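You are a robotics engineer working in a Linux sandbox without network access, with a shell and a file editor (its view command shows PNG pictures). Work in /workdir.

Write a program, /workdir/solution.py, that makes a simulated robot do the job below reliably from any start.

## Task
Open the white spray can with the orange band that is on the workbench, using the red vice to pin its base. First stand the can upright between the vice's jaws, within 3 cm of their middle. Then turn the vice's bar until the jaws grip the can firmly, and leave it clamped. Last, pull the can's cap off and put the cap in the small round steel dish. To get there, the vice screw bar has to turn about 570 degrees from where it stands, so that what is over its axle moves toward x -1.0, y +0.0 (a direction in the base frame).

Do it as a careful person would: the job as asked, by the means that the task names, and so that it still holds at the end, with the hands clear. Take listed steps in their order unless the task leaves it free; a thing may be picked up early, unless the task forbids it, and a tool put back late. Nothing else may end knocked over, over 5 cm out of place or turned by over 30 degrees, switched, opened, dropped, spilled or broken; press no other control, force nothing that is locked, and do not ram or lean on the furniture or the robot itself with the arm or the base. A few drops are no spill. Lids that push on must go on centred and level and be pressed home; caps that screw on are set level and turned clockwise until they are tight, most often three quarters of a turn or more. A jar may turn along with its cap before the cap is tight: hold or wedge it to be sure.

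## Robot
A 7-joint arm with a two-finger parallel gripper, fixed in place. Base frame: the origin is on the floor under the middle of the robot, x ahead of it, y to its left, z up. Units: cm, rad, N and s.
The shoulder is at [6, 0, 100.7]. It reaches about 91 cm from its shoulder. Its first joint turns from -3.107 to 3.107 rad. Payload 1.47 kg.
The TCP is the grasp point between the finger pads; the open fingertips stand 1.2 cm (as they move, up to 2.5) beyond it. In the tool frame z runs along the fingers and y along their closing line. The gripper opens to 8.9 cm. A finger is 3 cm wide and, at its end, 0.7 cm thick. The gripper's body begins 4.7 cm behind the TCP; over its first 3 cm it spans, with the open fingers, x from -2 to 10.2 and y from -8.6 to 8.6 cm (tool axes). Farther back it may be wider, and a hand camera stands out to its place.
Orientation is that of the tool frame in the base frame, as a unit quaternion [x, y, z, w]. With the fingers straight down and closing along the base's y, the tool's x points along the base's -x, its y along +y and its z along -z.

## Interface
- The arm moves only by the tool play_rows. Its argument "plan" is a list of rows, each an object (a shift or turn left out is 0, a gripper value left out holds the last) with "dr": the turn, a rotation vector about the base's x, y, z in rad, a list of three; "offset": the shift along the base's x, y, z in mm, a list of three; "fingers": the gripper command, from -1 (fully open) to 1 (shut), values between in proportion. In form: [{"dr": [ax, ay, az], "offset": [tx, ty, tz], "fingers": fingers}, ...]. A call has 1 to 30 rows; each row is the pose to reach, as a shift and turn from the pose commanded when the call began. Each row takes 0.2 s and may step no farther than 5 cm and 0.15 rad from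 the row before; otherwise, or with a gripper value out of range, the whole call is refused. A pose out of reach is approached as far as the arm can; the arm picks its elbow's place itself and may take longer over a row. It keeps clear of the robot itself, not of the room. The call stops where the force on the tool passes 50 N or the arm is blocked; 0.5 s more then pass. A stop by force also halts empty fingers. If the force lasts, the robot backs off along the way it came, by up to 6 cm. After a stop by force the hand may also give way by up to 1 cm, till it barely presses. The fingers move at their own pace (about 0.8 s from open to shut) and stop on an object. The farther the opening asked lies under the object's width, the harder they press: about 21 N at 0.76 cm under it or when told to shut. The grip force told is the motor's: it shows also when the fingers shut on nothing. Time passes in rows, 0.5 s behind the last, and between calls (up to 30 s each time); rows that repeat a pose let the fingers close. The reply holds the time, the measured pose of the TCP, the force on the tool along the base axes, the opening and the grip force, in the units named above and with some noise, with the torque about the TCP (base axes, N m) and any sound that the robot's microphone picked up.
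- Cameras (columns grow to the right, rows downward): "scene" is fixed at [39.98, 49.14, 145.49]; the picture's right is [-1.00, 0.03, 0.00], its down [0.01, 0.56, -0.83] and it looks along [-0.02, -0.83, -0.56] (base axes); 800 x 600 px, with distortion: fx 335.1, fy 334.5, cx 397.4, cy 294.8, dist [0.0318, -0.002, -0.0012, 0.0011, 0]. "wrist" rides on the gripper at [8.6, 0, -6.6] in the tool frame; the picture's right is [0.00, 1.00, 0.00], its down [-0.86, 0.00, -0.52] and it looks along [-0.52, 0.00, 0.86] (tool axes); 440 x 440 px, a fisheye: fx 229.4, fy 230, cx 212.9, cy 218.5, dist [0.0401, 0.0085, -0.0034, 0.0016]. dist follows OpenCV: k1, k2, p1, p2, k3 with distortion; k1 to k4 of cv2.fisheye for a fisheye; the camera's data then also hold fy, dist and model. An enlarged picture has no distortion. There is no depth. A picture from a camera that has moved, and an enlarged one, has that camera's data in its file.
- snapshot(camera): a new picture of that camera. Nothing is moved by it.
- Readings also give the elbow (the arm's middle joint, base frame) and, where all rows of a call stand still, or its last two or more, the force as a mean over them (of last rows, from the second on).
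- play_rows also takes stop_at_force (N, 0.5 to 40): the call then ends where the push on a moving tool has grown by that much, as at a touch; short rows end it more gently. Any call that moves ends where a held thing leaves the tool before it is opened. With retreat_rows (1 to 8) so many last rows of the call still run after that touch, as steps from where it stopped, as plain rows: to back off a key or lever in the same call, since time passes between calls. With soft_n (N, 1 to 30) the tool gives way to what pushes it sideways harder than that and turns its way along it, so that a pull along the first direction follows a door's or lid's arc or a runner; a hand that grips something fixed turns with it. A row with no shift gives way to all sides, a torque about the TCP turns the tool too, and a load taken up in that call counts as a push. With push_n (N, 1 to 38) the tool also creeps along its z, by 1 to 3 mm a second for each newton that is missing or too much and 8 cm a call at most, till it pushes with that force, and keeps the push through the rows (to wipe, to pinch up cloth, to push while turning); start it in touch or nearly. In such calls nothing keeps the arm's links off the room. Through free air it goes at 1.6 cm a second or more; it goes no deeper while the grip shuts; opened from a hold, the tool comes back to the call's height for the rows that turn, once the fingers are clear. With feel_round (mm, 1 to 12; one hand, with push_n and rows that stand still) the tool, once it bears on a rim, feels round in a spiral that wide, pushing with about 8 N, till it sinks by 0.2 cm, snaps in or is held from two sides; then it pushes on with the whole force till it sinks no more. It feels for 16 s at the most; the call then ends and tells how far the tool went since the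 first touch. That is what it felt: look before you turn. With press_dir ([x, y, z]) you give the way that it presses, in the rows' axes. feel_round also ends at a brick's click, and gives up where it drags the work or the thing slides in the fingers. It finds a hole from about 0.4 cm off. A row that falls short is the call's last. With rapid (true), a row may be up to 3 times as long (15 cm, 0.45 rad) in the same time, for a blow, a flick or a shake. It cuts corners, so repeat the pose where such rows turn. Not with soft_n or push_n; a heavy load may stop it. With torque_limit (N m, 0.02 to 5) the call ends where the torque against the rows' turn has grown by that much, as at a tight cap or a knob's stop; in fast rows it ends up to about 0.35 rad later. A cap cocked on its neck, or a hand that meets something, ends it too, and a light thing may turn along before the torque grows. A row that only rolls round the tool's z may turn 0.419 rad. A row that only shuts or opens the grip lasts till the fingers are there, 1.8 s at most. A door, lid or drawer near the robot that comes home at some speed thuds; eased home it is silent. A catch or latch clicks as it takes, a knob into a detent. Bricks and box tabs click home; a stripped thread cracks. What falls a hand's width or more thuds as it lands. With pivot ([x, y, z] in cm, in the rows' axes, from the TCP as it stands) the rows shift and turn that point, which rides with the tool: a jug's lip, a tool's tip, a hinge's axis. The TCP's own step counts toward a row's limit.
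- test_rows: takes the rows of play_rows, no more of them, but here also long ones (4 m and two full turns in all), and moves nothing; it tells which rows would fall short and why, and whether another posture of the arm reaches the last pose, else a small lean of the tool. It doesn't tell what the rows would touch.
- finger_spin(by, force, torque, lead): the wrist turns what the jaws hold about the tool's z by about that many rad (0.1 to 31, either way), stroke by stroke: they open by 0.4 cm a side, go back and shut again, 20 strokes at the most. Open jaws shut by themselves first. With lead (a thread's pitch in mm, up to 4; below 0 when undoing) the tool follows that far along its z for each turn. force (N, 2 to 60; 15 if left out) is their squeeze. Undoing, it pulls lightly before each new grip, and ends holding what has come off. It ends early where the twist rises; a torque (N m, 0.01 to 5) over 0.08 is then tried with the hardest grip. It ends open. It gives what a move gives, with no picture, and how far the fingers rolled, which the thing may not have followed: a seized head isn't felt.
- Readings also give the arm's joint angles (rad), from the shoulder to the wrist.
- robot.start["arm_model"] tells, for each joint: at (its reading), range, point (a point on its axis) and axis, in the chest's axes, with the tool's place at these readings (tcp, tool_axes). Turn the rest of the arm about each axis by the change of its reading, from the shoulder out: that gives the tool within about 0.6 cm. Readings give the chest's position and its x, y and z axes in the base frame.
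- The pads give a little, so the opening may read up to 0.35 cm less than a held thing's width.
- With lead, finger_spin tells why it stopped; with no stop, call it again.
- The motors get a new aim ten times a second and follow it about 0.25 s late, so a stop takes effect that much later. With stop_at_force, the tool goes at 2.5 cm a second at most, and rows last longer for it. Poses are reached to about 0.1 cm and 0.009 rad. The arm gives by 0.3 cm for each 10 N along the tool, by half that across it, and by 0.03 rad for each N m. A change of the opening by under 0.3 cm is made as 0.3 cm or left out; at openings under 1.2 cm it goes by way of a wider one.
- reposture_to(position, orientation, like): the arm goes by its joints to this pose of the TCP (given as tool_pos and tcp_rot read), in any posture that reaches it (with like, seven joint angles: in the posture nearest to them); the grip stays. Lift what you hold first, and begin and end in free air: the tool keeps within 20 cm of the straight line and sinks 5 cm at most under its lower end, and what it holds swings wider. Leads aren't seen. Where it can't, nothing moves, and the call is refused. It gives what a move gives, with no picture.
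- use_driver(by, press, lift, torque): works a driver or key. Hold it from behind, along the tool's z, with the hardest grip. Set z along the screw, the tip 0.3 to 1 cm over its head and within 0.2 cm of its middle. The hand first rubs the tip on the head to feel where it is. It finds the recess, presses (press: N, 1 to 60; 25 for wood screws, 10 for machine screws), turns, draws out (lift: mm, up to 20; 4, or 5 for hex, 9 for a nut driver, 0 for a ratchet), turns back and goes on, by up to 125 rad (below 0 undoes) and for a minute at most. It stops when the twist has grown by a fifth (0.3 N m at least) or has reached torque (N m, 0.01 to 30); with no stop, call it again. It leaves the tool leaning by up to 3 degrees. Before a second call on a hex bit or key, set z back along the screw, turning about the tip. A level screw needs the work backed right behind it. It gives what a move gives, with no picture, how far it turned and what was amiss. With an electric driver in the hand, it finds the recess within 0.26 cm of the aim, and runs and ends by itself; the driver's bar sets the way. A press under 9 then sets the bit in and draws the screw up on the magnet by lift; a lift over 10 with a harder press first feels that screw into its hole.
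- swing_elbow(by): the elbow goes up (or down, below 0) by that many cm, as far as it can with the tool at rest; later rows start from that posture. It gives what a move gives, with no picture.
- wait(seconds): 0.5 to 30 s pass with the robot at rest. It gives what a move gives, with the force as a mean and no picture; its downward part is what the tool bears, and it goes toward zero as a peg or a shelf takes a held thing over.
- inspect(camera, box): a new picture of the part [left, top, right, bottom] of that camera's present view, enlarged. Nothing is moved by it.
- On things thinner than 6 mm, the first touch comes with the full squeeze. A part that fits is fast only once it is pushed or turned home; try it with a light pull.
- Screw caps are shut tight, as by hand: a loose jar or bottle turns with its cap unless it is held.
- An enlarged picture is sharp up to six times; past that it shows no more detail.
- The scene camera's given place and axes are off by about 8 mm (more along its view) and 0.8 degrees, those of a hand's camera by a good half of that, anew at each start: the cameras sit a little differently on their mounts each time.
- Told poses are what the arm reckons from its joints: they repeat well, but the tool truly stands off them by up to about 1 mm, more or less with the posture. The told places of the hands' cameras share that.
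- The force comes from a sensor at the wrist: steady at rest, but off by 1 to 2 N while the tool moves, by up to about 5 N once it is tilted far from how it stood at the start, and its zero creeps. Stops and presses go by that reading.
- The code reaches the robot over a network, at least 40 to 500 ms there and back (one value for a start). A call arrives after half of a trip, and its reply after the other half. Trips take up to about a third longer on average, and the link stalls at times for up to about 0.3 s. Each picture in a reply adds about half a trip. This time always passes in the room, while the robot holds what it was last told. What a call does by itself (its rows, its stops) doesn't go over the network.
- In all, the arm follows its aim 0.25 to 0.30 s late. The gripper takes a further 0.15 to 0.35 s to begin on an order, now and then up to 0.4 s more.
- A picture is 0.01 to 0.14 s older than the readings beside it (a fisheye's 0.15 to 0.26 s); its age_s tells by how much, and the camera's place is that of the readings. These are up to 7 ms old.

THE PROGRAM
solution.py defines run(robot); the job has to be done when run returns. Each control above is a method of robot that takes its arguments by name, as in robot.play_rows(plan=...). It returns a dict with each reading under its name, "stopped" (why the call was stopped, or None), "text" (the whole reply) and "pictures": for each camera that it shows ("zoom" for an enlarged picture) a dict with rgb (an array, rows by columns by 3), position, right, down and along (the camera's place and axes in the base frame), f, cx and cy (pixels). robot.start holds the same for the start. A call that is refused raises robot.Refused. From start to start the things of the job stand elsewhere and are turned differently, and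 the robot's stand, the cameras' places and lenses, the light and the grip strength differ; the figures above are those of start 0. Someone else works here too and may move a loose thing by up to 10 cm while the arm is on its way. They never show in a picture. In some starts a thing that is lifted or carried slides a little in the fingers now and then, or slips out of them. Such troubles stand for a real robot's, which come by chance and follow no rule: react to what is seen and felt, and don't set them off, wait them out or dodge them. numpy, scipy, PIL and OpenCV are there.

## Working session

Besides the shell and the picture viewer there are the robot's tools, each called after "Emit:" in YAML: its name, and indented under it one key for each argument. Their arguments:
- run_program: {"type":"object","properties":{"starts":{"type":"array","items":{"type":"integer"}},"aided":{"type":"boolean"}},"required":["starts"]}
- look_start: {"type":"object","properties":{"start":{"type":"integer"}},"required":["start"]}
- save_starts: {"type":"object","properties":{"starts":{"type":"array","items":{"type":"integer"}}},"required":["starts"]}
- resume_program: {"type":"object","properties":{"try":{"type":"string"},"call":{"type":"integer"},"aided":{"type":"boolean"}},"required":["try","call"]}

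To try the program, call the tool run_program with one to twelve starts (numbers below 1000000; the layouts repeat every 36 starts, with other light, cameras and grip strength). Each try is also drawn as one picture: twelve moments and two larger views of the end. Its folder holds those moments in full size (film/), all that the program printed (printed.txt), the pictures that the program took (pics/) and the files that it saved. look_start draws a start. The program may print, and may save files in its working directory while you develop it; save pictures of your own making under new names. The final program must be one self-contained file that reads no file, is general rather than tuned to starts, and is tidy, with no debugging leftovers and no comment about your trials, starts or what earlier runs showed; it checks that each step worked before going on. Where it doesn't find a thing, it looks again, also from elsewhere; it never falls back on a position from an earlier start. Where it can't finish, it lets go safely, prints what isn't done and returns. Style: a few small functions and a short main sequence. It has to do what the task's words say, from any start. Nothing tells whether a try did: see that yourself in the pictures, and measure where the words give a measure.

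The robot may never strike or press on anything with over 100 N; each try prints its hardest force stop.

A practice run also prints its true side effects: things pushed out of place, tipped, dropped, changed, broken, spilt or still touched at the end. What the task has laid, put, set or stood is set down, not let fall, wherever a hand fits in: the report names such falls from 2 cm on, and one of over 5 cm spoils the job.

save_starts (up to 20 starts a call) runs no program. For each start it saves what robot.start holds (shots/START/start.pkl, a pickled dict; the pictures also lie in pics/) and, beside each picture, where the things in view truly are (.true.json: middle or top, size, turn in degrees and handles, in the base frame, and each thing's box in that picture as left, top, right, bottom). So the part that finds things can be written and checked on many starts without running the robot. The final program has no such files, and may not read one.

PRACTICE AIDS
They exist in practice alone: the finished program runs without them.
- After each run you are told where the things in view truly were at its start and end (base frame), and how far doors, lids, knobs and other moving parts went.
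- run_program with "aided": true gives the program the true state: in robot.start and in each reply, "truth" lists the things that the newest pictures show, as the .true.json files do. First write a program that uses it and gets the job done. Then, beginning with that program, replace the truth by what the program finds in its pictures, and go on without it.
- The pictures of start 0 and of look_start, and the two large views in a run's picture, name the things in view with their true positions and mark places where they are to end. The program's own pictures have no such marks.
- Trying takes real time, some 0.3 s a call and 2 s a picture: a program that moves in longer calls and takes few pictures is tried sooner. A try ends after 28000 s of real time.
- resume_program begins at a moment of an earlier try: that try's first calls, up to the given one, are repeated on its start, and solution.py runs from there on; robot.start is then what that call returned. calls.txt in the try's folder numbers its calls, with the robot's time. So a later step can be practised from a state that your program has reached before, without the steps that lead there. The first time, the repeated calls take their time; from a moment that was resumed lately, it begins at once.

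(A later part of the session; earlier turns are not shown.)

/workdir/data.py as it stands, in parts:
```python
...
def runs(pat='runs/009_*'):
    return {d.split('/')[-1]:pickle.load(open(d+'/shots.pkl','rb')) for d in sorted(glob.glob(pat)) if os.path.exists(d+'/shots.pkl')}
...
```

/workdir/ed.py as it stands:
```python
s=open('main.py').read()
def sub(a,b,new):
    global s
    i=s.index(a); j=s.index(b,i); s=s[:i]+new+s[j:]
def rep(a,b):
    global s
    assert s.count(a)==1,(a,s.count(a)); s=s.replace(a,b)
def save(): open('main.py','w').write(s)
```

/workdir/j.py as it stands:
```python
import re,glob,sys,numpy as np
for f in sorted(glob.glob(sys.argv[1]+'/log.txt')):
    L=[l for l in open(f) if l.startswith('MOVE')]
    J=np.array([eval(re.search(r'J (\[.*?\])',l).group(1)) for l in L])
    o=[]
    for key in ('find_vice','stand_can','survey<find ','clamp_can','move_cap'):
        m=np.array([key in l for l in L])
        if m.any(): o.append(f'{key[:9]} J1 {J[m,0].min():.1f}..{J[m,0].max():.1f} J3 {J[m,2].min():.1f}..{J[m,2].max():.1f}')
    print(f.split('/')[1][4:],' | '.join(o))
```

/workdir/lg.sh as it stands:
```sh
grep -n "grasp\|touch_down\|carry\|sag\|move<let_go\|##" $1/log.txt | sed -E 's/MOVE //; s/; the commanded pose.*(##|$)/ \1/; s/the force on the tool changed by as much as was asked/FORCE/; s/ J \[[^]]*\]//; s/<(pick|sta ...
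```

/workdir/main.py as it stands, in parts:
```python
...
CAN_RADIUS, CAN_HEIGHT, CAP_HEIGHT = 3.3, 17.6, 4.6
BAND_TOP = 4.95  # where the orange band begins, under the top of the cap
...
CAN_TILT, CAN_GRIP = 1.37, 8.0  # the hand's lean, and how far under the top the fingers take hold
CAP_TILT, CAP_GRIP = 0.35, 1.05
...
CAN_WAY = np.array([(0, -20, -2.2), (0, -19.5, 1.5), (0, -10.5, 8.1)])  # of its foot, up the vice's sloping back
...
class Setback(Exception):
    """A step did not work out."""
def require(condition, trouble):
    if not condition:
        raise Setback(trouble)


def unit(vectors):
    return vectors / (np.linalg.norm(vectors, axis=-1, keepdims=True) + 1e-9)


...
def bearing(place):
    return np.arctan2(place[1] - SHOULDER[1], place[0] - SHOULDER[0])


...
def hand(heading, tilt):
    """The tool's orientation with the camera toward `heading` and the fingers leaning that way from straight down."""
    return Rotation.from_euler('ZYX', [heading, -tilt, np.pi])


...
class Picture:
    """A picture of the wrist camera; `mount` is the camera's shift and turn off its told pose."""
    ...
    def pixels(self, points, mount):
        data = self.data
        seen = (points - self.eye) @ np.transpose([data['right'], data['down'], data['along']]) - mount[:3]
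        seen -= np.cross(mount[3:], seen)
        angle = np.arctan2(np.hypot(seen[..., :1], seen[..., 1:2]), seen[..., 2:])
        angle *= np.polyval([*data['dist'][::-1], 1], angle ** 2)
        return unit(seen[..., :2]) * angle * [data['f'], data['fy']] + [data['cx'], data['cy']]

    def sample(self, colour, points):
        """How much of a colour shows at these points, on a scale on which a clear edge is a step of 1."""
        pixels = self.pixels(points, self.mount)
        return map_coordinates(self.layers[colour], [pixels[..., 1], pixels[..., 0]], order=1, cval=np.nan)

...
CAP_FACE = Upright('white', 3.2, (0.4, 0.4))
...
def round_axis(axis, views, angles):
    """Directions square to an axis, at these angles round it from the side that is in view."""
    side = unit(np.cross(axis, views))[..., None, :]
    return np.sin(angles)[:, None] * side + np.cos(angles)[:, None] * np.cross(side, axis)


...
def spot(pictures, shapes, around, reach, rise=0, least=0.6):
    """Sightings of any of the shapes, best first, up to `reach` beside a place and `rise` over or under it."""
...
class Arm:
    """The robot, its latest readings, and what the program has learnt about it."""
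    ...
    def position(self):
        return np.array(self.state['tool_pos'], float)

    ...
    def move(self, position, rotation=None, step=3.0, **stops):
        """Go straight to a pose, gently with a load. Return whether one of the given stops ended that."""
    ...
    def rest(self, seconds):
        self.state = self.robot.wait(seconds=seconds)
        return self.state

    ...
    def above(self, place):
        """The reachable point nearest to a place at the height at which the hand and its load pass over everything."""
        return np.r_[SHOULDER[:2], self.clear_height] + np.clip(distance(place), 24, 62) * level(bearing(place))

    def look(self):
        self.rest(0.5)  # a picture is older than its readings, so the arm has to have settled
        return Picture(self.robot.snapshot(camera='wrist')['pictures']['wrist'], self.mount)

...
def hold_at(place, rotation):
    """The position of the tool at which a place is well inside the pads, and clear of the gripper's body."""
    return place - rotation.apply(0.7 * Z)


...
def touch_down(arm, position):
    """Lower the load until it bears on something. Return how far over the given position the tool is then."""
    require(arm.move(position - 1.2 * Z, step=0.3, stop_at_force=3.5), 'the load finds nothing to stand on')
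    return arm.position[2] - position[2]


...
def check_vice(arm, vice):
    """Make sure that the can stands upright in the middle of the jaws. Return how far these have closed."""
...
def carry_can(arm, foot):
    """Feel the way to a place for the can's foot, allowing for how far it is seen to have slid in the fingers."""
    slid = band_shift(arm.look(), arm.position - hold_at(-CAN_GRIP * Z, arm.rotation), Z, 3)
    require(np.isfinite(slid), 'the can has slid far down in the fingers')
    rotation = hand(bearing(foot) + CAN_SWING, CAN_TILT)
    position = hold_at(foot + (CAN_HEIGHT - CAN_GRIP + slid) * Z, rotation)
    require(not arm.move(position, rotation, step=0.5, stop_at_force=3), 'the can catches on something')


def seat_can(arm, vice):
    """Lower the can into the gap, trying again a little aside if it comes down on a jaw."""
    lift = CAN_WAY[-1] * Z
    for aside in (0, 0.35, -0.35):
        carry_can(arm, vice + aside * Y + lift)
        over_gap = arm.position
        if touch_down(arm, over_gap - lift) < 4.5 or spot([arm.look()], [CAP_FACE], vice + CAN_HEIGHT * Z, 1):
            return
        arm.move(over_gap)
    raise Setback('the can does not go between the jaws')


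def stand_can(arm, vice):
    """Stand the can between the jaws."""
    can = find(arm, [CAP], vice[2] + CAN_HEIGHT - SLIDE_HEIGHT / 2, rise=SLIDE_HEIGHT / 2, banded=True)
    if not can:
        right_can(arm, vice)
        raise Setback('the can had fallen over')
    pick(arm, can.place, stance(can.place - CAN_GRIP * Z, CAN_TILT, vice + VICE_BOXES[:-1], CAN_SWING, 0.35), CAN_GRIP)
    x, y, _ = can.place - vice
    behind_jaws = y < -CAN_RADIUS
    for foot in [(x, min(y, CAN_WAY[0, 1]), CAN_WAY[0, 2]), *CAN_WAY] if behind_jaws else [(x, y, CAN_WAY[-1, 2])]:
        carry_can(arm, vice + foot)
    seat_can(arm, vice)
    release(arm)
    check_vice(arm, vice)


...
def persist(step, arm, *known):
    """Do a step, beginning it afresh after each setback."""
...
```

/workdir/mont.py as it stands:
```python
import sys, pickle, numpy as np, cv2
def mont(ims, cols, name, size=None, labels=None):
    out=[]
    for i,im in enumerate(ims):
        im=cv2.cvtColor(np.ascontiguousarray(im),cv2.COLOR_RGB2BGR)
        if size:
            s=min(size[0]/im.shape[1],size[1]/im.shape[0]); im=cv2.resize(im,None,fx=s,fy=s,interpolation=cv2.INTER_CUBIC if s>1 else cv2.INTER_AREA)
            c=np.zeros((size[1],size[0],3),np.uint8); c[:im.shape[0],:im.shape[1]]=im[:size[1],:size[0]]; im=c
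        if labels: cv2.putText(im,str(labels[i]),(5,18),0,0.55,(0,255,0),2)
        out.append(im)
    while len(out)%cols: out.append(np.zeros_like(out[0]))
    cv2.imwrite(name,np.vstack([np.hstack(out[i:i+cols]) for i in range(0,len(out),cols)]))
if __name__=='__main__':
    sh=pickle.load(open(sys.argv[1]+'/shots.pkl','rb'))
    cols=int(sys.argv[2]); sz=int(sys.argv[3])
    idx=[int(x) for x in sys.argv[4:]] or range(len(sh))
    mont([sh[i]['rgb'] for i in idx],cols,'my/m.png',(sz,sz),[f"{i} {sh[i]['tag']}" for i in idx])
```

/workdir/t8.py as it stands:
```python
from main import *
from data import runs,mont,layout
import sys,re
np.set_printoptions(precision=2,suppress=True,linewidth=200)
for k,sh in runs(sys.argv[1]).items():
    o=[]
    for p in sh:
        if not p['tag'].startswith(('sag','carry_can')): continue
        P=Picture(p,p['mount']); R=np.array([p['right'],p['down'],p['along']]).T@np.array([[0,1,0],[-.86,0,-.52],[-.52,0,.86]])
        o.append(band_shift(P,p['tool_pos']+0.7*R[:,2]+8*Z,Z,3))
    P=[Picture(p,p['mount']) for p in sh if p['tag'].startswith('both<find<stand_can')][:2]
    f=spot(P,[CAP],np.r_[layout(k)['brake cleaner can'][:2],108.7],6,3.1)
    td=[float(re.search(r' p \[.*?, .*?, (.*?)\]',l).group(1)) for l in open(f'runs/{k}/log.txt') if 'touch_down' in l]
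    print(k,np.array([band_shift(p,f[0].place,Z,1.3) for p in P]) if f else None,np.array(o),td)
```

```bash
cd /workdir && grep "stand_can" runs/011_start118/log.txt | grep SPOT | cut -c1-200; python3 - <<'E'
from ed import *
sub("def seat_can(","def stand_can(",'''def seat_can(arm, vice):
    """Lower the can into the gap, trying again a little aside if it comes down on a jaw."""
    for aside in (0, 0.35, -0.35):
        carry_can(arm, vice + aside * Y + CAN_WAY[-1] * Z)
        over_gap = arm.position
        touch_down(arm, hold_at(vice + aside * Y + (CAN_HEIGHT - CAN_GRIP) * Z, arm.rotation))
        if over_gap[2] - arm.position[2] > 6 or spot([arm.look()], [CAP_FACE], vice + CAN_HEIGHT * Z, 0.5):
            return
        arm.move(over_gap)
    raise Setback('the can does not go between the jaws')


''')
save()
E
cat main.py devwrap.py > solution.py; python3 -c "import solution"
```

```text
SPOT sightings<find<stand_can can pics [5] around [ 44.43 -23.57 108.73] 35 3.1 -> [ 24.41 -11.43 104.63] [0.62] cpu 1.5
SPOT find<stand_can can pics [6, 7] around [ 24.41 -11.43 104.63] 3 3.1 ->  cpu 0.1
SPOT sightings<find<stand_can can pics [8] around [ 30.36 -37.91 108.73] 35 3.1 -> [ 56.62 -42.98 106.2 ] [0.94]; [ 56.63 -42.98 106.19] [0.94]; [ 17.76 -18.48 105.02] [0.58] cpu 1.4
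SPOT find<stand_can can pics [9, 10] around [ 56.62 -42.98 106.2 ] 3 3.1 -> [ 57.1  -42.92 105.89] [1.   0.92]; [ 57.02 -43.01 105.63] [1.   0.71] cpu 0.5
SPOT pick<pick<stand_can cap pics [11] around [ 57.1  -42.92 105.89] 1 0.5 -> [ 57.02 -42.86 105.64] [1.] cpu 0.0
SPOT check_vice<stand_can can pics [12] around [ 57.04 -11.14 111.83] 2 0.5 -> [ 57.13 -11.26 111.69] [0.98] cpu 0.0
SPOT check_vice<stand_can moving jaw pics [12] around [ 57.04 -11.14  94.23] 2 0 -> [ 57.03 -11.11  94.23] [0.83] cpu 0.0
```

Emit:
run_program:
  starts: [119,121,122,123,124,125,126,127,128,129,130,131]

```text
start 119: the program ran to its end; ended at 287 s after 158 calls; force stops 0; side effects: none; picture: runs/019_start119/film.png
truly, at the start (base frame, cm): brake cleaner can middle [52.0, -33.0, 96.1], turned 0.0 degrees; vice jaw middle [52.0, 2.2, 95.0], slid to 7.2 (shut 0.0, open 8.0); vice screw bar middle [52.0, 9.7, 92.6], turned to 4320.0 degrees (shut 0.0, open 200.0); sample dish middle [38.0, -16.7, 89.1], turned -67.0 degrees
truly, at the end (base frame, cm): brake cleaner can middle [52.0, -1.7, 102.3], turned 27.0 degrees; vice jaw middle [52.0, 1.3, 95.0], slid to 6.26 (shut 0.0, open 8.0); vice screw bar middle [52.0, 8.8, 92.6], turned to 3753.4 degrees (shut 0.0, open 200.0); sample dish middle [38.0, -16.7, 89.1], turned -67.0 degrees; lid middle [38.1, -16.8, 90.7], turned 1.0 degrees
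truly, parts that move: vice jaw slides from 0 (shut) to 80 (open) mm: 72 at the start, 62.6 to 72 on the way, 62.6 at the end; vice screw bar turns from 0 (shut) to 200 (open) degrees: 4320 at the start, 3753.4 to 4320 on the way, 3753.4 at the end; keys drawer slides from 0 (shut) to 408 (open) mm: 0 at the start, 0 to 0 on the way, 0 at the end; springs drawer slides from 0 (shut) to 408 (open) mm: 0 at the start, 0 to 0 on the way, 0 at the end
Done: the can is clamped in the vice and its cap is in the dish.

start 121: the program ran to its end; ended at 338 s after 158 calls; force stops 0; side effects: none; picture: runs/019_start121/film.png
truly, at the start (base frame, cm): brake cleaner can middle [52.0, -38.0, 96.1], turned 0.0 degrees; vice jaw middle [52.0, -2.8, 95.0], slid to 7.2 (shut 0.0, open 8.0); vice screw bar middle [52.0, 4.7, 92.6], turned to 4320.0 degrees (shut 0.0, open 200.0); sample dish middle [38.6, -55.2, 89.1], turned 71.0 degrees; lid middle [52.0, -38.0, 103.3], turned 0.0 degrees
truly, at the end (base frame, cm): brake cleaner can middle [51.9, -6.7, 102.3], turned 27.0 degrees; vice jaw middle [52.0, -3.7, 95.0], slid to 6.26 (shut 0.0, open 8.0); vice screw bar middle [52.0, 3.8, 92.6], turned to 3753.1 degrees (shut 0.0, open 200.0); sample dish middle [38.5, -55.1, 89.1], turned 71.0 degrees; lid middle [38.3, -54.8, 90.7], turned -26.0 degrees; bottom left small parts cabinet drawer middle [-5.4, -81.0, 132.9], slid to 0.0 (shut 0.0, open 12.5); third left small parts cabinet drawer middle [-5.4, -81.0, 140.2], slid to 0.0 (shut 0.0, open 12.5)
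truly, parts that move: vice jaw slides from 0 (shut) to 80 (open) mm: 72 at the start, 62.6 to 72 on the way, 62.6 at the end; vice screw bar turns from 0 (shut) to 200 (open) degrees: 4320 at the start, 3753.1 to 4320 on the way, 3753.1 at the end; keys drawer slides from 0 (shut) to 408 (open) mm: 0 at the start, 0 to 0 on the way, 0 at the end; springs drawer slides from 0 (shut) to 408 (open) mm: 0 at the start, 0 to 0 on the way, 0 at the end; bottom left small parts cabinet drawer slides from 0 (shut) to 125 (open) mm: 0 at the start, 0 to 0 on the way, 0 at the end; third left small parts cabinet drawer slides from 0 (shut) to 125 (open) mm: 0 at the start, 0 to 0 on the way, 0 at the end
Done: the can is clamped in the vice and its cap is in the dish.

start 122: the program ran to its end; ended at 262 s after 157 calls; force stops 0; side effects: none; picture: runs/019_start122/film.png
truly, at the start (base frame, cm): brake cleaner can middle [47.0, -38.0, 96.1], turned 0.0 degrees; vice jaw middle [47.0, -2.8, 95.0], slid to 7.2 (shut 0.0, open 8.0); vice screw bar middle [47.0, 4.7, 92.6], turned to 4320.0 degrees (shut 0.0, open 200.0); sample dish middle [40.8, -26.8, 89.1], turned -51.0 degrees
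truly, at the end (base frame, cm): brake cleaner can middle [47.0, -6.7, 102.3], turned 27.0 degrees; vice jaw middle [47.0, -3.7, 95.0], slid to 6.26 (shut 0.0, open 8.0); vice screw bar middle [47.0, 3.8, 92.6], turned to 3753.1 degrees (shut 0.0, open 200.0); sample dish middle [40.8, -26.8, 89.1], turned -51.0 degrees; lid middle [40.8, -26.8, 90.7], turned -59.0 degrees
truly, parts that move: vice jaw slides from 0 (shut) to 80 (open) mm: 72 at the start, 62.6 to 72 on the way, 62.6 at the end; vice screw bar turns from 0 (shut) to 200 (open) degrees: 4320 at the start, 3753.1 to 4320 on the way, 3753.1 at the end; keys drawer slides from 0 (shut) to 408 (open) mm: 0 at the start, 0 to 0 on the way, 0 at the end; springs drawer slides from 0 (shut) to 408 (open) mm: 0 at the start, 0 to 0 on the way, 0 at the end
Done: the can is clamped in the vice and its cap is in the dish.

start 123: the program ran to its end; ended at 298 s after 158 calls; force stops 0; side effects: none; picture: runs/019_start123/film.png
truly, at the start (base frame, cm): brake cleaner can middle [52.0, -38.0, 96.1], turned 0.0 degrees; vice jaw middle [52.0, -2.8, 95.0], slid to 7.2 (shut 0.0, open 8.0); vice screw bar middle [52.0, 4.7, 92.6], turned to 4320.0 degrees (shut 0.0, open 200.0); sample dish middle [39.1, -46.4, 89.1], turned 103.0 degrees
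truly, at the end (base frame, cm): brake cleaner can middle [52.0, -6.7, 102.3], turned 27.0 degrees; vice jaw middle [52.0, -3.7, 95.0], slid to 6.26 (shut 0.0, open 8.0); vice screw bar middle [52.0, 3.8, 92.6], turned to 3753.5 degrees (shut 0.0, open 200.0); sample dish middle [39.1, -46.5, 89.1], turned 102.0 degrees; lid middle [39.2, -46.6, 90.7], turned -19.0 degrees
truly, parts that move: vice jaw slides from 0 (shut) to 80 (open) mm: 72 at the start, 62.6 to 72 on the way, 62.6 at the end; vice screw bar turns from 0 (shut) to 200 (open) degrees: 4320 at the start, 3753.5 to 4320 on the way, 3753.5 at the end; keys drawer slides from 0 (shut) to 408 (open) mm: 0 at the start, 0 to 0 on the way, 0 at the end; springs drawer slides from 0 (shut) to 408 (open) mm: 0 at the start, 0 to 0 on the way, 0 at the end
Done: the can is clamped in the vice and its cap is in the dish.

start 124: the program ran to its end; ended at 285 s after 155 calls; force stops 0; side effects: none; picture: runs/019_start124/film.png
truly, at the start (base frame, cm): brake cleaner can middle [47.0, -33.0, 96.1], turned 0.0 degrees; vice jaw middle [47.0, 2.2, 95.0], slid to 7.2 (shut 0.0, open 8.0); vice screw bar middle [47.0, 9.7, 92.6], turned to 4320.0 degrees (shut 0.0, open 200.0); sample dish middle [35.0, -30.6, 89.1], turned 162.0 degrees; lid middle [47.0, -33.0, 103.3], turned 0.0 degrees
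truly, at the end (base frame, cm): brake cleaner can middle [47.0, -1.7, 102.3], turned 45.0 degrees; vice jaw middle [47.0, 1.3, 95.0], slid to 6.26 (shut 0.0, open 8.0); vice screw bar middle [47.0, 8.8, 92.6], turned to 3753.7 degrees (shut 0.0, open 200.0); sample dish middle [35.0, -30.6, 89.1], turned 162.0 degrees; lid middle [35.2, -30.6, 90.7], turned 0.0 degrees
truly, parts that move: vice jaw slides from 0 (shut) to 80 (open) mm: 72 at the start, 62.6 to 72 on the way, 62.6 at the end; vice screw bar turns from 0 (shut) to 200 (open) degrees: 4320 at the start, 3753.7 to 4320 on the way, 3753.7 at the end; keys drawer slides from 0 (shut) to 408 (open) mm: 0 at the start, 0 to 0 on the way, 0 at the end; springs drawer slides from 0 (shut) to 408 (open) mm: 0 at the start, 0 to 0 on the way, 0 at the end
Done: the can is clamped in the vice and its cap is in the dish.

start 125: the program ran to its end; ended at 288 s after 148 calls; force stops 0; side effects: none; picture: runs/019_start125/film.png
truly, at the start (base frame, cm): brake cleaner can middle [57.0, -38.0, 96.1], turned 0.0 degrees; vice jaw middle [57.0, -2.8, 95.0], slid to 7.2 (shut 0.0, open 8.0); vice screw bar middle [57.0, 4.7, 92.6], turned to 4320.0 degrees (shut 0.0, open 200.0); sample dish middle [44.5, -57.4, 89.1], turned -111.0 degrees
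truly, at the end (base frame, cm): brake cleaner can middle [56.9, -6.7, 102.3], turned 27.0 degrees; vice jaw middle [57.0, -3.7, 95.0], slid to 6.26 (shut 0.0, open 8.0); vice screw bar middle [57.0, 3.8, 92.6], turned to 3753.7 degrees (shut 0.0, open 200.0); sample dish middle [44.5, -57.4, 89.1], turned -111.0 degrees; lid middle [44.6, -57.5, 90.7], turned -22.0 degrees; bottom left small parts cabinet drawer middle [-0.5, -81.0, 132.9], slid to 0.0 (shut 0.0, open 12.5); third left small parts cabinet drawer middle [-0.5, -81.0, 140.2], slid to 0.0 (shut 0.0, open 12.5)
truly, parts that move: vice jaw slides from 0 (shut) to 80 (open) mm: 72 at the start, 62.6 to 72 on the way, 62.6 at the end; vice screw bar turns from 0 (shut) to 200 (open) degrees: 4320 at the start, 3753.6 to 4320 on the way, 3753.7 at the end; keys drawer slides from 0 (shut) to 408 (open) mm: 0 at the start, 0 to 0 on the way, 0 at the end; springs drawer slides from 0 (shut) to 408 (open) mm: 0 at the start, 0 to 0 on the way, 0 at the end; bottom left small parts cabinet drawer slides from 0 (shut) to 125 (open) mm: 0 at the start, 0 to 0 on the way, 0 at the end; third left small parts cabinet drawer slides from 0 (shut) to 125 (open) mm: 0 at the start, 0 to 0 on the way, 0 at the end
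Done: the can is clamped in the vice and its cap is in the dish.

start 126: the program ran to its end; ended at 313 s after 161 calls; force stops 0; side effects: none; picture: runs/019_start126/film.png
truly, at the start (base frame, cm): brake cleaner can middle [51.2, -45.7, 96.1], turned 90.0 degrees; vice jaw middle [52.0, -2.8, 95.0], slid to 7.2 (shut 0.0, open 8.0); vice screw bar middle [52.0, 4.7, 92.6], turned to 4320.0 degrees (shut 0.0, open 200.0); sample dish middle [38.4, -53.1, 89.1], turned 140.0 degrees
truly, at the end (base frame, cm): brake cleaner can middle [51.9, -6.7, 102.3], turned 135.0 degrees; vice jaw middle [52.0, -3.7, 95.0], slid to 6.26 (shut 0.0, open 8.0); vice screw bar middle [52.0, 3.8, 92.6], turned to 3754.2 degrees (shut 0.0, open 200.0); sample dish middle [38.4, -53.1, 89.1], turned 140.0 degrees; lid middle [38.5, -53.3, 90.7], turned 84.0 degrees
truly, parts that move: vice jaw slides from 0 (shut) to 80 (open) mm: 72 at the start, 62.6 to 72 on the way, 62.6 at the end; vice screw bar turns from 0 (shut) to 200 (open) degrees: 4320 at the start, 3754.2 to 4320 on the way, 3754.2 at the end; keys drawer slides from 0 (shut) to 408 (open) mm: 0 at the start, 0 to 0 on the way, 0 at the end; springs drawer slides from 0 (shut) to 408 (open) mm: 0 at the start, 0 to 0 on the way, 0 at the end
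Done: the can is clamped in the vice and its cap is in the dish.

start 127: the program ran to its end; ended at 276 s after 158 calls; force stops 0; side effects: none; picture: runs/019_start127/film.png
truly, at the start (base frame, cm): brake cleaner can middle [52.0, -38.0, 96.1], turned 0.0 degrees; vice jaw middle [52.0, -2.8, 95.0], slid to 7.2 (shut 0.0, open 8.0); vice screw bar middle [52.0, 4.7, 92.6], turned to 4320.0 degrees (shut 0.0, open 200.0); sample dish middle [41.7, -51.8, 89.1], turned -157.0 degrees
truly, at the end (base frame, cm): brake cleaner can middle [51.9, -6.7, 102.3], turned 27.0 degrees; vice jaw middle [52.0, -3.7, 95.0], slid to 6.26 (shut 0.0, open 8.0); vice screw bar middle [52.0, 3.8, 92.6], turned to 3753.4 degrees (shut 0.0, open 200.0); sample dish middle [41.7, -51.8, 89.1], turned -157.0 degrees; lid middle [41.8, -51.9, 90.7], turned -20.0 degrees
truly, parts that move: vice jaw slides from 0 (shut) to 80 (open) mm: 72 at the start, 62.6 to 72 on the way, 62.6 at the end; vice screw bar turns from 0 (shut) to 200 (open) degrees: 4320 at the start, 3753.4 to 4320 on the way, 3753.4 at the end; keys drawer slides from 0 (shut) to 408 (open) mm: 0 at the start, 0 to 0 on the way, 0 at the end; springs drawer slides from 0 (shut) to 408 (open) mm: 0 at the start, 0 to 0 on the way, 0 at the end
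Done: the can is clamped in the vice and its cap is in the dish.

start 128: the program ran to its end; ended at 290 s after 156 calls; force stops 0; side effects: none; picture: runs/019_start128/film.png
truly, at the start (base frame, cm): brake cleaner can middle [52.0, -38.0, 96.1], turned 0.0 degrees; vice jaw middle [52.0, -2.8, 95.0], slid to 7.2 (shut 0.0, open 8.0); vice screw bar middle [52.0, 4.7, 92.6], turned to 4320.0 degrees (shut 0.0, open 200.0); sample dish middle [34.0, -25.1, 89.1], turned 179.0 degrees; lid middle [52.0, -38.0, 103.3], turned 0.0 degrees
truly, at the end (base frame, cm): brake cleaner can middle [51.8, -6.7, 102.3], turned 27.0 degrees; vice jaw middle [52.0, -3.7, 95.0], slid to 6.26 (shut 0.0, open 8.0); vice screw bar middle [52.0, 3.8, 92.6], turned to 3754.0 degrees (shut 0.0, open 200.0); sample dish middle [34.0, -25.1, 89.1], turned 179.0 degrees; lid middle [34.1, -25.2, 90.7], turned -7.0 degrees
truly, parts that move: vice jaw slides from 0 (shut) to 80 (open) mm: 72 at the start, 62.6 to 72 on the way, 62.6 at the end; vice screw bar turns from 0 (shut) to 200 (open) degrees: 4320 at the start, 3753.9 to 4320 on the way, 3754 at the end; keys drawer slides from 0 (shut) to 408 (open) mm: 0 at the start, 0 to 0 on the way, 0 at the end; springs drawer slides from 0 (shut) to 408 (open) mm: 0 at the start, 0 to 0 on the way, 0 at the end
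Done: the can is clamped in the vice and its cap is in the dish.

start 129: the program ran to its end; ended at 257 s after 145 calls; force stops 0; side effects: none; picture: runs/019_start129/film.png
truly, at the start (base frame, cm): brake cleaner can middle [57.0, -38.0, 96.1], turned 0.0 degrees; vice jaw middle [57.0, -2.8, 95.0], slid to 7.2 (shut 0.0, open 8.0); vice screw bar middle [57.0, 4.7, 92.6], turned to 4320.0 degrees (shut 0.0, open 200.0); sample dish middle [42.6, -19.4, 89.1], turned 62.0 degrees; lid middle [57.0, -38.0, 103.3], turned 0.0 degrees
truly, at the end (base frame, cm): brake cleaner can middle [57.0, -6.7, 102.3], turned 27.0 degrees; vice jaw middle [57.0, -3.7, 95.0], slid to 6.26 (shut 0.0, open 8.0); vice screw bar middle [57.0, 3.8, 92.6], turned to 3753.9 degrees (shut 0.0, open 200.0); sample dish middle [42.6, -19.4, 89.1], turned 62.0 degrees; lid middle [42.7, -19.6, 90.7], turned 6.0 degrees
truly, parts that move: vice jaw slides from 0 (shut) to 80 (open) mm: 72 at the start, 62.6 to 72 on the way, 62.6 at the end; vice screw bar turns from 0 (shut) to 200 (open) degrees: 4320 at the start, 3753.9 to 4320 on the way, 3753.9 at the end; keys drawer slides from 0 (shut) to 408 (open) mm: 0 at the start, 0 to 0 on the way, 0 at the end; springs drawer slides from 0 (shut) to 408 (open) mm: 0 at the start, 0 to 0 on the way, 0 at the end
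Done: the can is clamped in the vice and its cap is in the dish.

start 130: the program ran to its end; ended at 249 s after 140 calls; force stops 0; side effects: none; picture: runs/019_start130/film.png
truly, at the start (base frame, cm): brake cleaner can middle [47.0, -43.0, 96.1], turned 0.0 degrees; vice jaw middle [47.0, -7.8, 95.0], slid to 7.2 (shut 0.0, open 8.0); vice screw bar middle [47.0, -0.3, 92.6], turned to 4320.0 degrees (shut 0.0, open 200.0); sample dish middle [32.0, -35.6, 89.1], turned 24.0 degrees
truly, at the end (base frame, cm): brake cleaner can middle [47.0, -11.7, 102.3], turned 27.0 degrees; vice jaw middle [47.0, -8.7, 95.0], slid to 6.26 (shut 0.0, open 8.0); vice screw bar middle [47.0, -1.2, 92.6], turned to 3753.8 degrees (shut 0.0, open 200.0); sample dish middle [32.0, -35.6, 89.1], turned 24.0 degrees; lid middle [32.0, -35.6, 90.7], turned -20.0 degrees
truly, parts that move: vice jaw slides from 0 (shut) to 80 (open) mm: 72 at the start, 62.6 to 72 on the way, 62.6 at the end; vice screw bar turns from 0 (shut) to 200 (open) degrees: 4320 at the start, 3753.7 to 4320 on the way, 3753.8 at the end; keys drawer slides from 0 (shut) to 408 (open) mm: 0 at the start, 0 to 0 on the way, 0 at the end; springs drawer slides from 0 (shut) to 408 (open) mm: 0 at the start, 0 to 0 on the way, 0 at the end
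Done: the can is clamped in the vice and its cap is in the dish.

start 131: the program ran to its end; ended at 268 s after 153 calls; force stops 0; side effects: none; picture: runs/019_start131/film.png
truly, at the start (base frame, cm): brake cleaner can middle [52.0, -43.0, 96.1], turned 0.0 degrees; vice jaw middle [52.0, -7.8, 95.0], slid to 7.2 (shut 0.0, open 8.0); vice screw bar middle [52.0, -0.3, 92.6], turned to 4320.0 degrees (shut 0.0, open 200.0); sample dish middle [42.1, -53.0, 89.1], turned 96.0 degrees
truly, at the end (base frame, cm): brake cleaner can middle [52.3, -11.7, 102.3], turned 27.0 degrees; vice jaw middle [52.0, -8.7, 95.0], slid to 6.26 (shut 0.0, open 8.0); vice screw bar middle [52.0, -1.2, 92.6], turned to 3753.6 degrees (shut 0.0, open 200.0); sample dish middle [42.1, -53.0, 89.1], turned 96.0 degrees; lid middle [42.2, -53.1, 90.7], turned -15.0 degrees
truly, parts that move: vice jaw slides from 0 (shut) to 80 (open) mm: 72 at the start, 62.6 to 72 on the way, 62.6 at the end; vice screw bar turns from 0 (shut) to 200 (open) degrees: 4320 at the start, 3753.6 to 4320 on the way, 3753.6 at the end; keys drawer slides from 0 (shut) to 408 (open) mm: 0 at the start, 0 to 0 on the way, 0 at the end; springs drawer slides from 0 (shut) to 408 (open) mm: 0 at the start, 0 to 0 on the way, 0 at the end
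Done: the can is clamped in the vice and its cap is in the dish.
```

```bash
cd /workdir && cp main.py main_v3.py; python3 t8.py 'runs/019_*'; cat > capstat.py <<'E'
import re,glob,sys
for f in sorted(glob.glob(sys.argv[1]+'/log.txt')):
    L=open(f).read().split('\n'); o=[]
    for l in L:
        if 'move_cap' not in l and 'WEIGHT' not in l: continue
        if 'touch_down' in l: o.append('td '+re.search(r' p \[.*?, .*?, (.*?)\]',l).group(1)+' w'+re.search(r' w (\S+)',l).group(1))
        elif 'left the tool' in l: o.append('LEFT '+re.search(r' p (\[.*?\])',l).group(1))
        elif l.startswith('WEIGHT'): o.append('W'+l[7:])
        elif l.startswith(('SPOT carry_to','SPOT holds_cap','SPOT find<find_dish')): o.append(l[5:10]+' '+(re.search(r'-> \[.*?\] (\S+)',l) or [0,'-'])[1])
    print(f.split('/')[1],*o)
E
python3 capstat.py 'runs/01[59]_*';  python3 capstat.py 'runs/011_*' | sed -E 's/ (carry|W)[^t]*/ /g' | tr '\n' ';'; grep -h "move_cap" runs/011_start114/log.txt | grep -v look_down | sed -E 's/ J \[[^]]*\]//' | cut -c1-200 | sed -n 8,13p; python3 j.py 'runs/019_*' | cut -d'|' -f2,4
```

```text
019_start119 [-0.3 -0.2] [0.3 0.3 0.2 0.4 0.3] [103.86, 92.85]
019_start121 [-0.2  -0.15] [0.45 0.5  0.35 0.45 0.4 ] [103.86, 92.63]
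019_start122 [-0.3 -0.2] [0.2  0.2  0.2  0.15 0.25] [103.91, 92.84]
019_start123 [-0.15 -0.05] [0.25 0.3  0.35 0.3  0.6 ] [104.37, 92.73]
019_start124 [-0.25 -0.2 ] [0.2  0.35 0.4  0.35 0.35] [104.33, 92.71]
019_start125 [-0.3 -0.3] [0.2  0.15 0.4  0.3  0.25] [103.71, 92.65]
019_start126 [-0.3  -0.15] [-0.15 -0.15 -0.25  0.   -0.15] [104.01, 92.83]
019_start127 [-0.35 -0.3 ] [0.2  0.25 0.3  0.2  0.25] [103.81, 92.61]
019_start128 [-0.5 -0.3] [0.25 0.3  0.2  0.1  0.2 ] [103.63, 92.6]
019_start129 [-0.3  -0.25] [0.25 0.1  0.1  0.15 0.15] [103.69, 92.75]
019_start130 [-0.35 -0.35] [1.4  1.55 1.5  1.5  1.5 ] [104.96, 92.59]
019_start131 [-0.35 -0.15] [2.8  2.7  2.55 2.7  2.5 ] [108.14, 92.96]
015_start109 W2.20 find< 0.85 W0.20 carry 0.56 td 92.8 w6.6 holds 0.81 holds 0.92
015_start110 W2.60 W2.20 find< 0.83 find< 0.81 W0.30 carry 0.56 td 92.88 w6.59 holds 0.88 holds 0.75
015_start114 W2.30 find< 1.00 W0.50 carry 0.54 td 92.66 w6.47 holds 0.90 holds 0.52
015_start116
015_start120 W2.00 find< 0.96 W0.50 carry 0.56 td 92.83 w6.47 holds 0.94 holds 0.92
015_start44 W2.20 find< 1.00 W0.40 carry 0.56 td 92.83 w6.52 holds 0.92 holds 0.81
019_start119 W2.40 find< 0.98 W-0.10 carry 0.52 td 92.85 w6.56 holds 0.90 holds 0.67
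019_start121 W2.00 find< 0.92 W0.30 carry 0.60 td 92.63 w6.48 holds 0.92 holds 0.54
019_start122 W2.40 find< 0.90 W0.60 carry 0.54 td 92.84 w6.51 holds 0.90 holds 0.81
019_start123 W2.70 find< 0.98 W0.90 carry 0.52 td 92.73 w6.53 holds 0.92 holds 0.81
019_start124 W2.40 find< 1.00 W0.30 carry 0.52 td 92.71 w6.59 holds 0.90 holds 0.88
019_start125 W2.40 find< 0.98 W0.30 carry 0.54 td 92.65 w6.49 holds 0.90 holds 0.62
019_start126 W2.10 find< 0.96 W0.70 carry 0.56 td 92.83 w6.53 holds 0.88 holds 0.73
019_start127 W2.50 find< 1.00 W0.40 carry 0.52 td 92.61 w6.48 holds 0.90 holds 0.73
019_start128 W2.30 find< 0.94 W0.10 carry 0.48 td 92.6 w6.48 holds 0.88 holds 0.50
019_start129 W2.10 find< 0.90 W0.20 carry 0.54 td 92.75 w6.48 holds 0.90 holds 0.65
019_start130 W2.20 find< 1.00 W0.30 carry 0.56 td 92.59 w6.48 holds 0.88 holds 0.77
019_start131 W-2.70 find< 0.94 W0.30 carry 0.54 td 92.96 w6.56 holds 0.90 holds 0.62
011_start108 ;011_start109 ;011_start110 ;011_start111 ;011_start112 ;011_start113 ;011_start114 ;011_start115 ;011_start116 ;011_start117 ;011_start118 ;011_start120;MOVE move<pick<pick<move_cap t 232.3 p [47.04, -1.63, 111.53] F [0.2, 0.5, 0.1] T [-0.07, 0.04, -0.02] w 8.89 0.1 None
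MOVE move<pick<pick<move_cap t 238.1 p [46.98, -1.7, 117.51] F [0.4, 0.2, 0.3] T [-0.02, 0.08, -0.02] w 6.6 27.6 None ##heard: pop
MOVE move<pick<pick<move_cap t 239.3 p [47.07, -1.61, 119.32] F [0.5, 0.5, 0.1] T [-0.06, 0.08, -0.03] w 6.6 27.6 None
MOVE move<carry_to_dish<move_cap t 246.9 p [35.91, -37.43, 119.31] F [0.2, 0.1, 0.4] T [0.01, 0.04, -0.01] w 3.35 1.9 stopped in row 26: the held thing left the tool; the commanded pose is now the mea
SPOT sightings<find<move_cap dish pics [17] around [ 44.42 -23.46  90.32] 35 0 -> [ 33.96 -43.38  90.32] [0.98] cpu 0.4
SPOT find<move_cap dish pics [18, 19] around [ 33.96 -43.38  90.32] 3 0 -> [ 33.94 -43.43  90.32] [1.   0.96] cpu 0.0
 stand_can J1 -0.5..-0.3 J3 -0.6..0.3 | clamp_can J1 -2.0..-0.3 J3 0.2..2.6 
 stand_can J1 -0.8..-0.5 J3 -0.3..0.4 | clamp_can J1 -2.0..-0.4 J3 0.2..2.6 
 stand_can J1 -0.8..-0.5 J3 -0.5..0.4 | clamp_can J1 -2.0..-0.3 J3 0.1..2.6 
 stand_can J1 -0.7..-0.5 J3 -0.4..0.4 | clamp_can J1 -2.0..-0.4 J3 0.2..2.6 
 stand_can J1 -0.5..-0.1 J3 -0.8..0.3 | clamp_can J1 -2.0..-0.3 J3 0.1..2.6 
 stand_can J1 -0.9..-0.6 J3 -0.1..0.4 | clamp_can J1 -2.2..-0.4 J3 0.2..2.7 
 stand_can J1 -1.0..-0.7 J3 -0.2..0.5 | clamp_can J1 -2.1..-0.3 J3 0.1..2.6 
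 stand_can J1 -0.7..-0.5 J3 -0.4..0.4 | clamp_can J1 -2.0..-0.3 J3 0.1..2.6 
 stand_can J1 -0.7..-0.5 J3 -0.4..0.4 | clamp_can J1 -2.0..-0.3 J3 0.1..2.6 
 stand_can J1 -0.9..-0.6 J3 -0.1..0.4 | clamp_can J1 -2.1..-0.4 J3 0.2..2.6 
 stand_can J1 -0.8..-0.5 J3 -0.6..0.3 | clamp_can J1 -2.0..-0.4 J3 0.1..2.6 
 stand_can J1 -0.9..-0.7 J3 -0.2..0.4 | clamp_can J1 -2.0..-0.4 J3 0.1..2.5 
```

```bash
cd /workdir && sh lg.sh runs/019_start131 | sed -n 1,9p; cat > t10.py <<'E'
from main import *
from data import runs,mont
np.set_printoptions(precision=1,suppress=True,linewidth=200)
ims=[]
for k in ('019_start131','019_start130','018_start110','019_start126'):
    sh=runs('runs/'+k)[k]
    p=[p for p in sh if p['tag'].startswith('carry_can')][0]
    P=Picture(p,p['mount']); R=np.array([p['right'],p['down'],p['along']]).T@np.array([[0,1,0],[-.86,0,-.52],[-.52,0,.86]])
    top=p['tool_pos']+0.7*R[:,2]+8*Z; near=top+3.3*round_axis(Z,P.eye-top,np.linspace(-.6,.6,9))
    im=cv2.resize(p['rgb'][200:400,115:315],None,fx=2.5,fy=2.5)
    for d in (0,2,4):
        for q in P.pixels(near-(BAND_TOP+d)*Z,P.mount): cv2.circle(im,(int((q[0]-115)*2.5),int((q[1]-200)*2.5)),2,(0,255,0),-1)
    g=P.sample('grey',near[:,None]-np.outer(BAND_TOP+np.arange(-1.5,7,0.4),Z)); print(k,np.median(g[:,:1]-g,0))
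    ims.append(im)
mont(ims,4,'my/m.png')
E
python3 t10.py
```

```text
17:move<grasp t 53.5 p [51.42, -43.08, 97.69] F [0.3, 0.2, 0.2] T [0.09, 0.04, -0.07] w 8.88 0.1 None
18:move<grasp t 58.3 p [51.47, -43.17, 101.96] F [0.2, 0.0, 0.1] T [0.1, 0.02, -0.05] w 6.56 0.1 None
20:move<carry_can t 62.9 p [51.37, -43.13, 104.36] F [0.3, 0.1, -2.0] T [0.09, 0.03, -0.07] w 6.52 27.7 None
21:move<carry_can t 69.5 p [51.44, -31.42, 104.6] F [0.1, 0.0, -2.1] T [0.09, 0.03, -0.04] w 6.52 27.7 None
22:move<carry_can t 72.9 p [51.38, -30.87, 108.08] F [0.3, 0.2, -2.2] T [0.08, 0.02, -0.05] w 6.52 27.8 None
23:move<carry_can t 79.4 p [51.38, -22.03, 114.86] F [-0.1, 0.4, -2.4] T [0.08, 0.01, -0.1] w 6.52 27.7 None
24:move<carry_can<seat_can t 85.4 p [51.55, -11.65, 114.64] F [0.1, 0.2, -2.1] T [0.08, 0.03, -0.05] w 6.52 28.3 None
25:move<touch_down<seat_can t 90.9 p [51.5, -11.76, 108.14] F [0.3, 0.3, 0.3] T [0.14, -0.02, -0.05] w 6.52 27.8 stopped in row 25: FORCE 
90:move<grasp t 229.5 p [52.09, -11.63, 111.68] F [0.1, 0.3, 0.1] T [-0.04, 0.02, -0.03] w 8.88 0.1 None
019_start131 [0.  0.1 0.1 0.2 0.3 0.3 0.5 0.6 0.7 0.9 1.8 3.1 3.2 2.2 1.  0.7 0.7 0.6 0.6 0.6 0.5 0.5]
019_start130 [0.  0.  0.  0.1 0.2 0.3 0.3 1.9 5.8 5.2 4.  0.9 0.8 0.6 0.6 0.7 0.6 0.6 0.6 0.6 0.6 0.6]
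018_start110 [0.  0.  0.1 0.1 0.2 0.2 0.3 0.5 0.5 0.8 2.7 4.6 4.2 2.2 1.3 0.9 0.8 0.8 0.7 0.8 0.7 0.8]
019_start126 [0.  0.1 0.2 1.5 4.6 4.  2.5 0.8 0.6 0.6 0.7 0.7 0.5 0.6 0.6 0.7 0.6 0.6 0.6 0.6 0.5 0.5]
```

View /workdir/my/m.png

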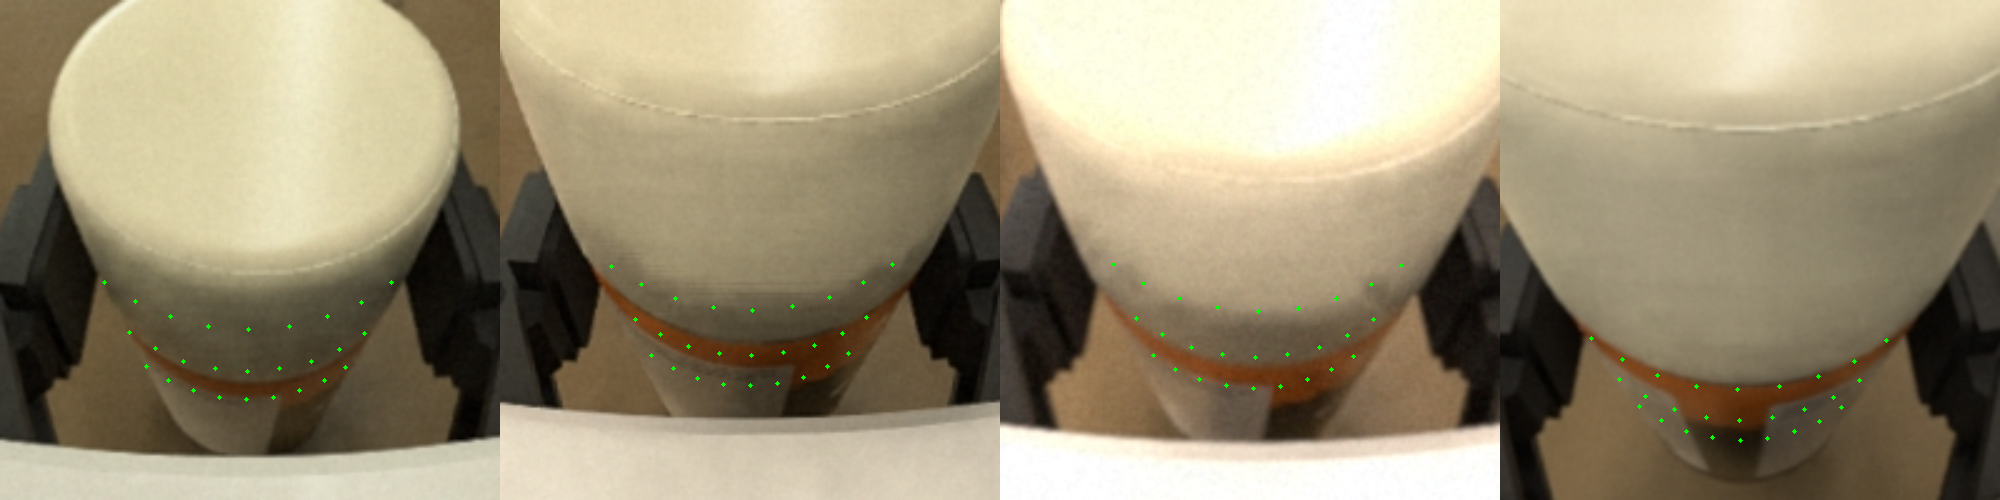

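```bash
cd /workdir && python3 - <<'E'
from ed import *
rep("require(np.isfinite(slid), 'the can has slid far down in the fingers')","require(slid < 2.3, 'the can has slid far down in the fingers')")
save()
E
cat > dropcap.py <<'E'

def lid(robot):
    t = robot.snapshot(camera='scene')['truth']
    return [(x['name'], x['centre'], {k: v for k, v in x.items() if k in ('tilt', 'tipped', 'up', 'lean')}) for x in t if x['name'] in ('lid', 'sample dish')]
def _run(robot):
    global carry_to_dish, TRIES
    TRIES = len(FRACS) + 2
    arm = Arm(robot); vice = np.array(VICE_AT); arm.mount = np.array(MOUNT); arm.clear_height = vice[2] + 25.1
    real, fr = carry_to_dish, list(FRACS)
    def carry_to_dish(arm, vice, dish):
        if not fr: return real(arm, vice, dish)
        f = fr.pop(0); a, b = arm.above(vice), arm.above(dish); p = a + f * (b - a); d = unit(b - a)
        arm.move(arm.above(arm.position)); arm.move(p - 4.5 * d, hand(bearing(p), CAP_TILT))
        arm.state = robot.play_rows(plan=[{'offset': (15 * d * i).tolist(), 'fingers': 1 if i < 2 else -0.55} for i in range(1, 7)])
        arm.gripping = False; arm.rest(4); print('dropped at', p - vice, lid(robot))
        raise Setback('test drop')
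    try: persist(move_cap, arm, vice)
    except Setback as e: print('FAILED', e)
E
cat > mk.py <<'E'
import sys,pickle,re,numpy as np
run,wrap,extra=sys.argv[1],sys.argv[2],sys.argv[3]
sh=pickle.load(open(f'runs/{run}/shots.pkl','rb')); L=open(f'runs/{run}/log.txt').read()
v=[float(x) for x in re.search(r'SPOT check_vice.*Casting-red.*around \[(.*?)\]',L).group(1).split()]
open('solution.py','w').write(open('main.py').read()+open('devwrap.py').read()+f"\nVICE_AT={v}\nMOUNT={sh[-1]['mount'].tolist()}\n{extra}\n"+open(wrap).read())
t=float(re.findall(r'MOVE move<look_down<check_vice<clamp_can t (\S+)',L)[-1])
print([l.strip() for l in open(f'runs/{run}/calls.txt') if abs(float(l.split()[1])-t)<0.11])
E
python3 mk.py 019_start123 dropcap.py "FRACS=[0.8,0.65,0.5,0.35,0.2]"
```

```text
['117 229.2 s play_rows']
```

Emit:
resume_program:
  try: "019_start123"
  call: 117
  aided: true

```text
start 123: the program ran to its end; ended at 976 s after 459 calls; force stops 0; side effects: lubricant can/cap on the floor; lubricant can/cap was dropped, not set down; picture: runs/020_start123/film.png
truly, at the start (base frame, cm): brake cleaner can middle [52.0, -38.0, 96.1], turned 0.0 degrees; vice jaw middle [52.0, -2.8, 95.0], slid to 7.2 (shut 0.0, open 8.0); vice screw bar middle [52.0, 4.7, 92.6], turned to 4320.0 degrees (shut 0.0, open 200.0); sample dish middle [39.1, -46.4, 89.1], turned 103.0 degrees
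truly, at the end (base frame, cm): brake cleaner can middle [52.0, -6.7, 102.3], turned 27.0 degrees; vice jaw middle [52.0, -3.7, 95.0], slid to 6.26 (shut 0.0, open 8.0); vice screw bar middle [52.0, 3.8, 92.6], turned to 3753.5 degrees (shut 0.0, open 200.0); sample dish middle [39.0, -46.4, 89.1], turned 102.0 degrees; long ejector pin middle [85.2, -25.0, 88.7], turned -5.0 degrees
truly, parts that move: vice jaw slides from 0 (shut) to 80 (open) mm: 72 at the start, 62.6 to 72 on the way, 62.6 at the end; vice screw bar turns from 0 (shut) to 200 (open) degrees: 4320 at the start, 3753.5 to 4320 on the way, 3753.5 at the end; keys drawer slides from 0 (shut) to 408 (open) mm: 0 at the start, 0 to 0 on the way, 0 at the end; springs drawer slides from 0 (shut) to 408 (open) mm: 0 at the start, 0 to 0 on the way, 0 at the end; inserts drawer slides from 0 (shut) to 408 (open) mm: 0 at the start, 0 to 0 on the way, 0 at the end
dropped at [-10.39 -32.16  25.1 ] [('sample dish', [39.1, -46.4, 89.1], {'tilt': 0}), ('lid', [48.1, -32.3, 90.3], {'tilt': 0})]
move_cap: test drop
dropped at [ -8.42 -26.13  25.1 ] []
move_cap: test drop
move_cap: stopped in row 7: the held thing left the tool; the commanded pose is now the measured one
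dropped at [ -4.54 -14.07  25.1 ] [('sample dish', [39.1, -46.4, 89.1], {'tilt': 0}), ('lid', [47.8, -44.2, 90.3], {'tilt': 0})]
move_cap: test drop
dropped at [-2.59 -8.04 25.1 ] [('sample dish', [39.0, -46.4, 89.1], {'tilt': 0})]
move_cap: test drop
move_cap: the cap is not to be seen
move_cap: the cap is not to be seen
FAILED gave up after 7 attempts
```

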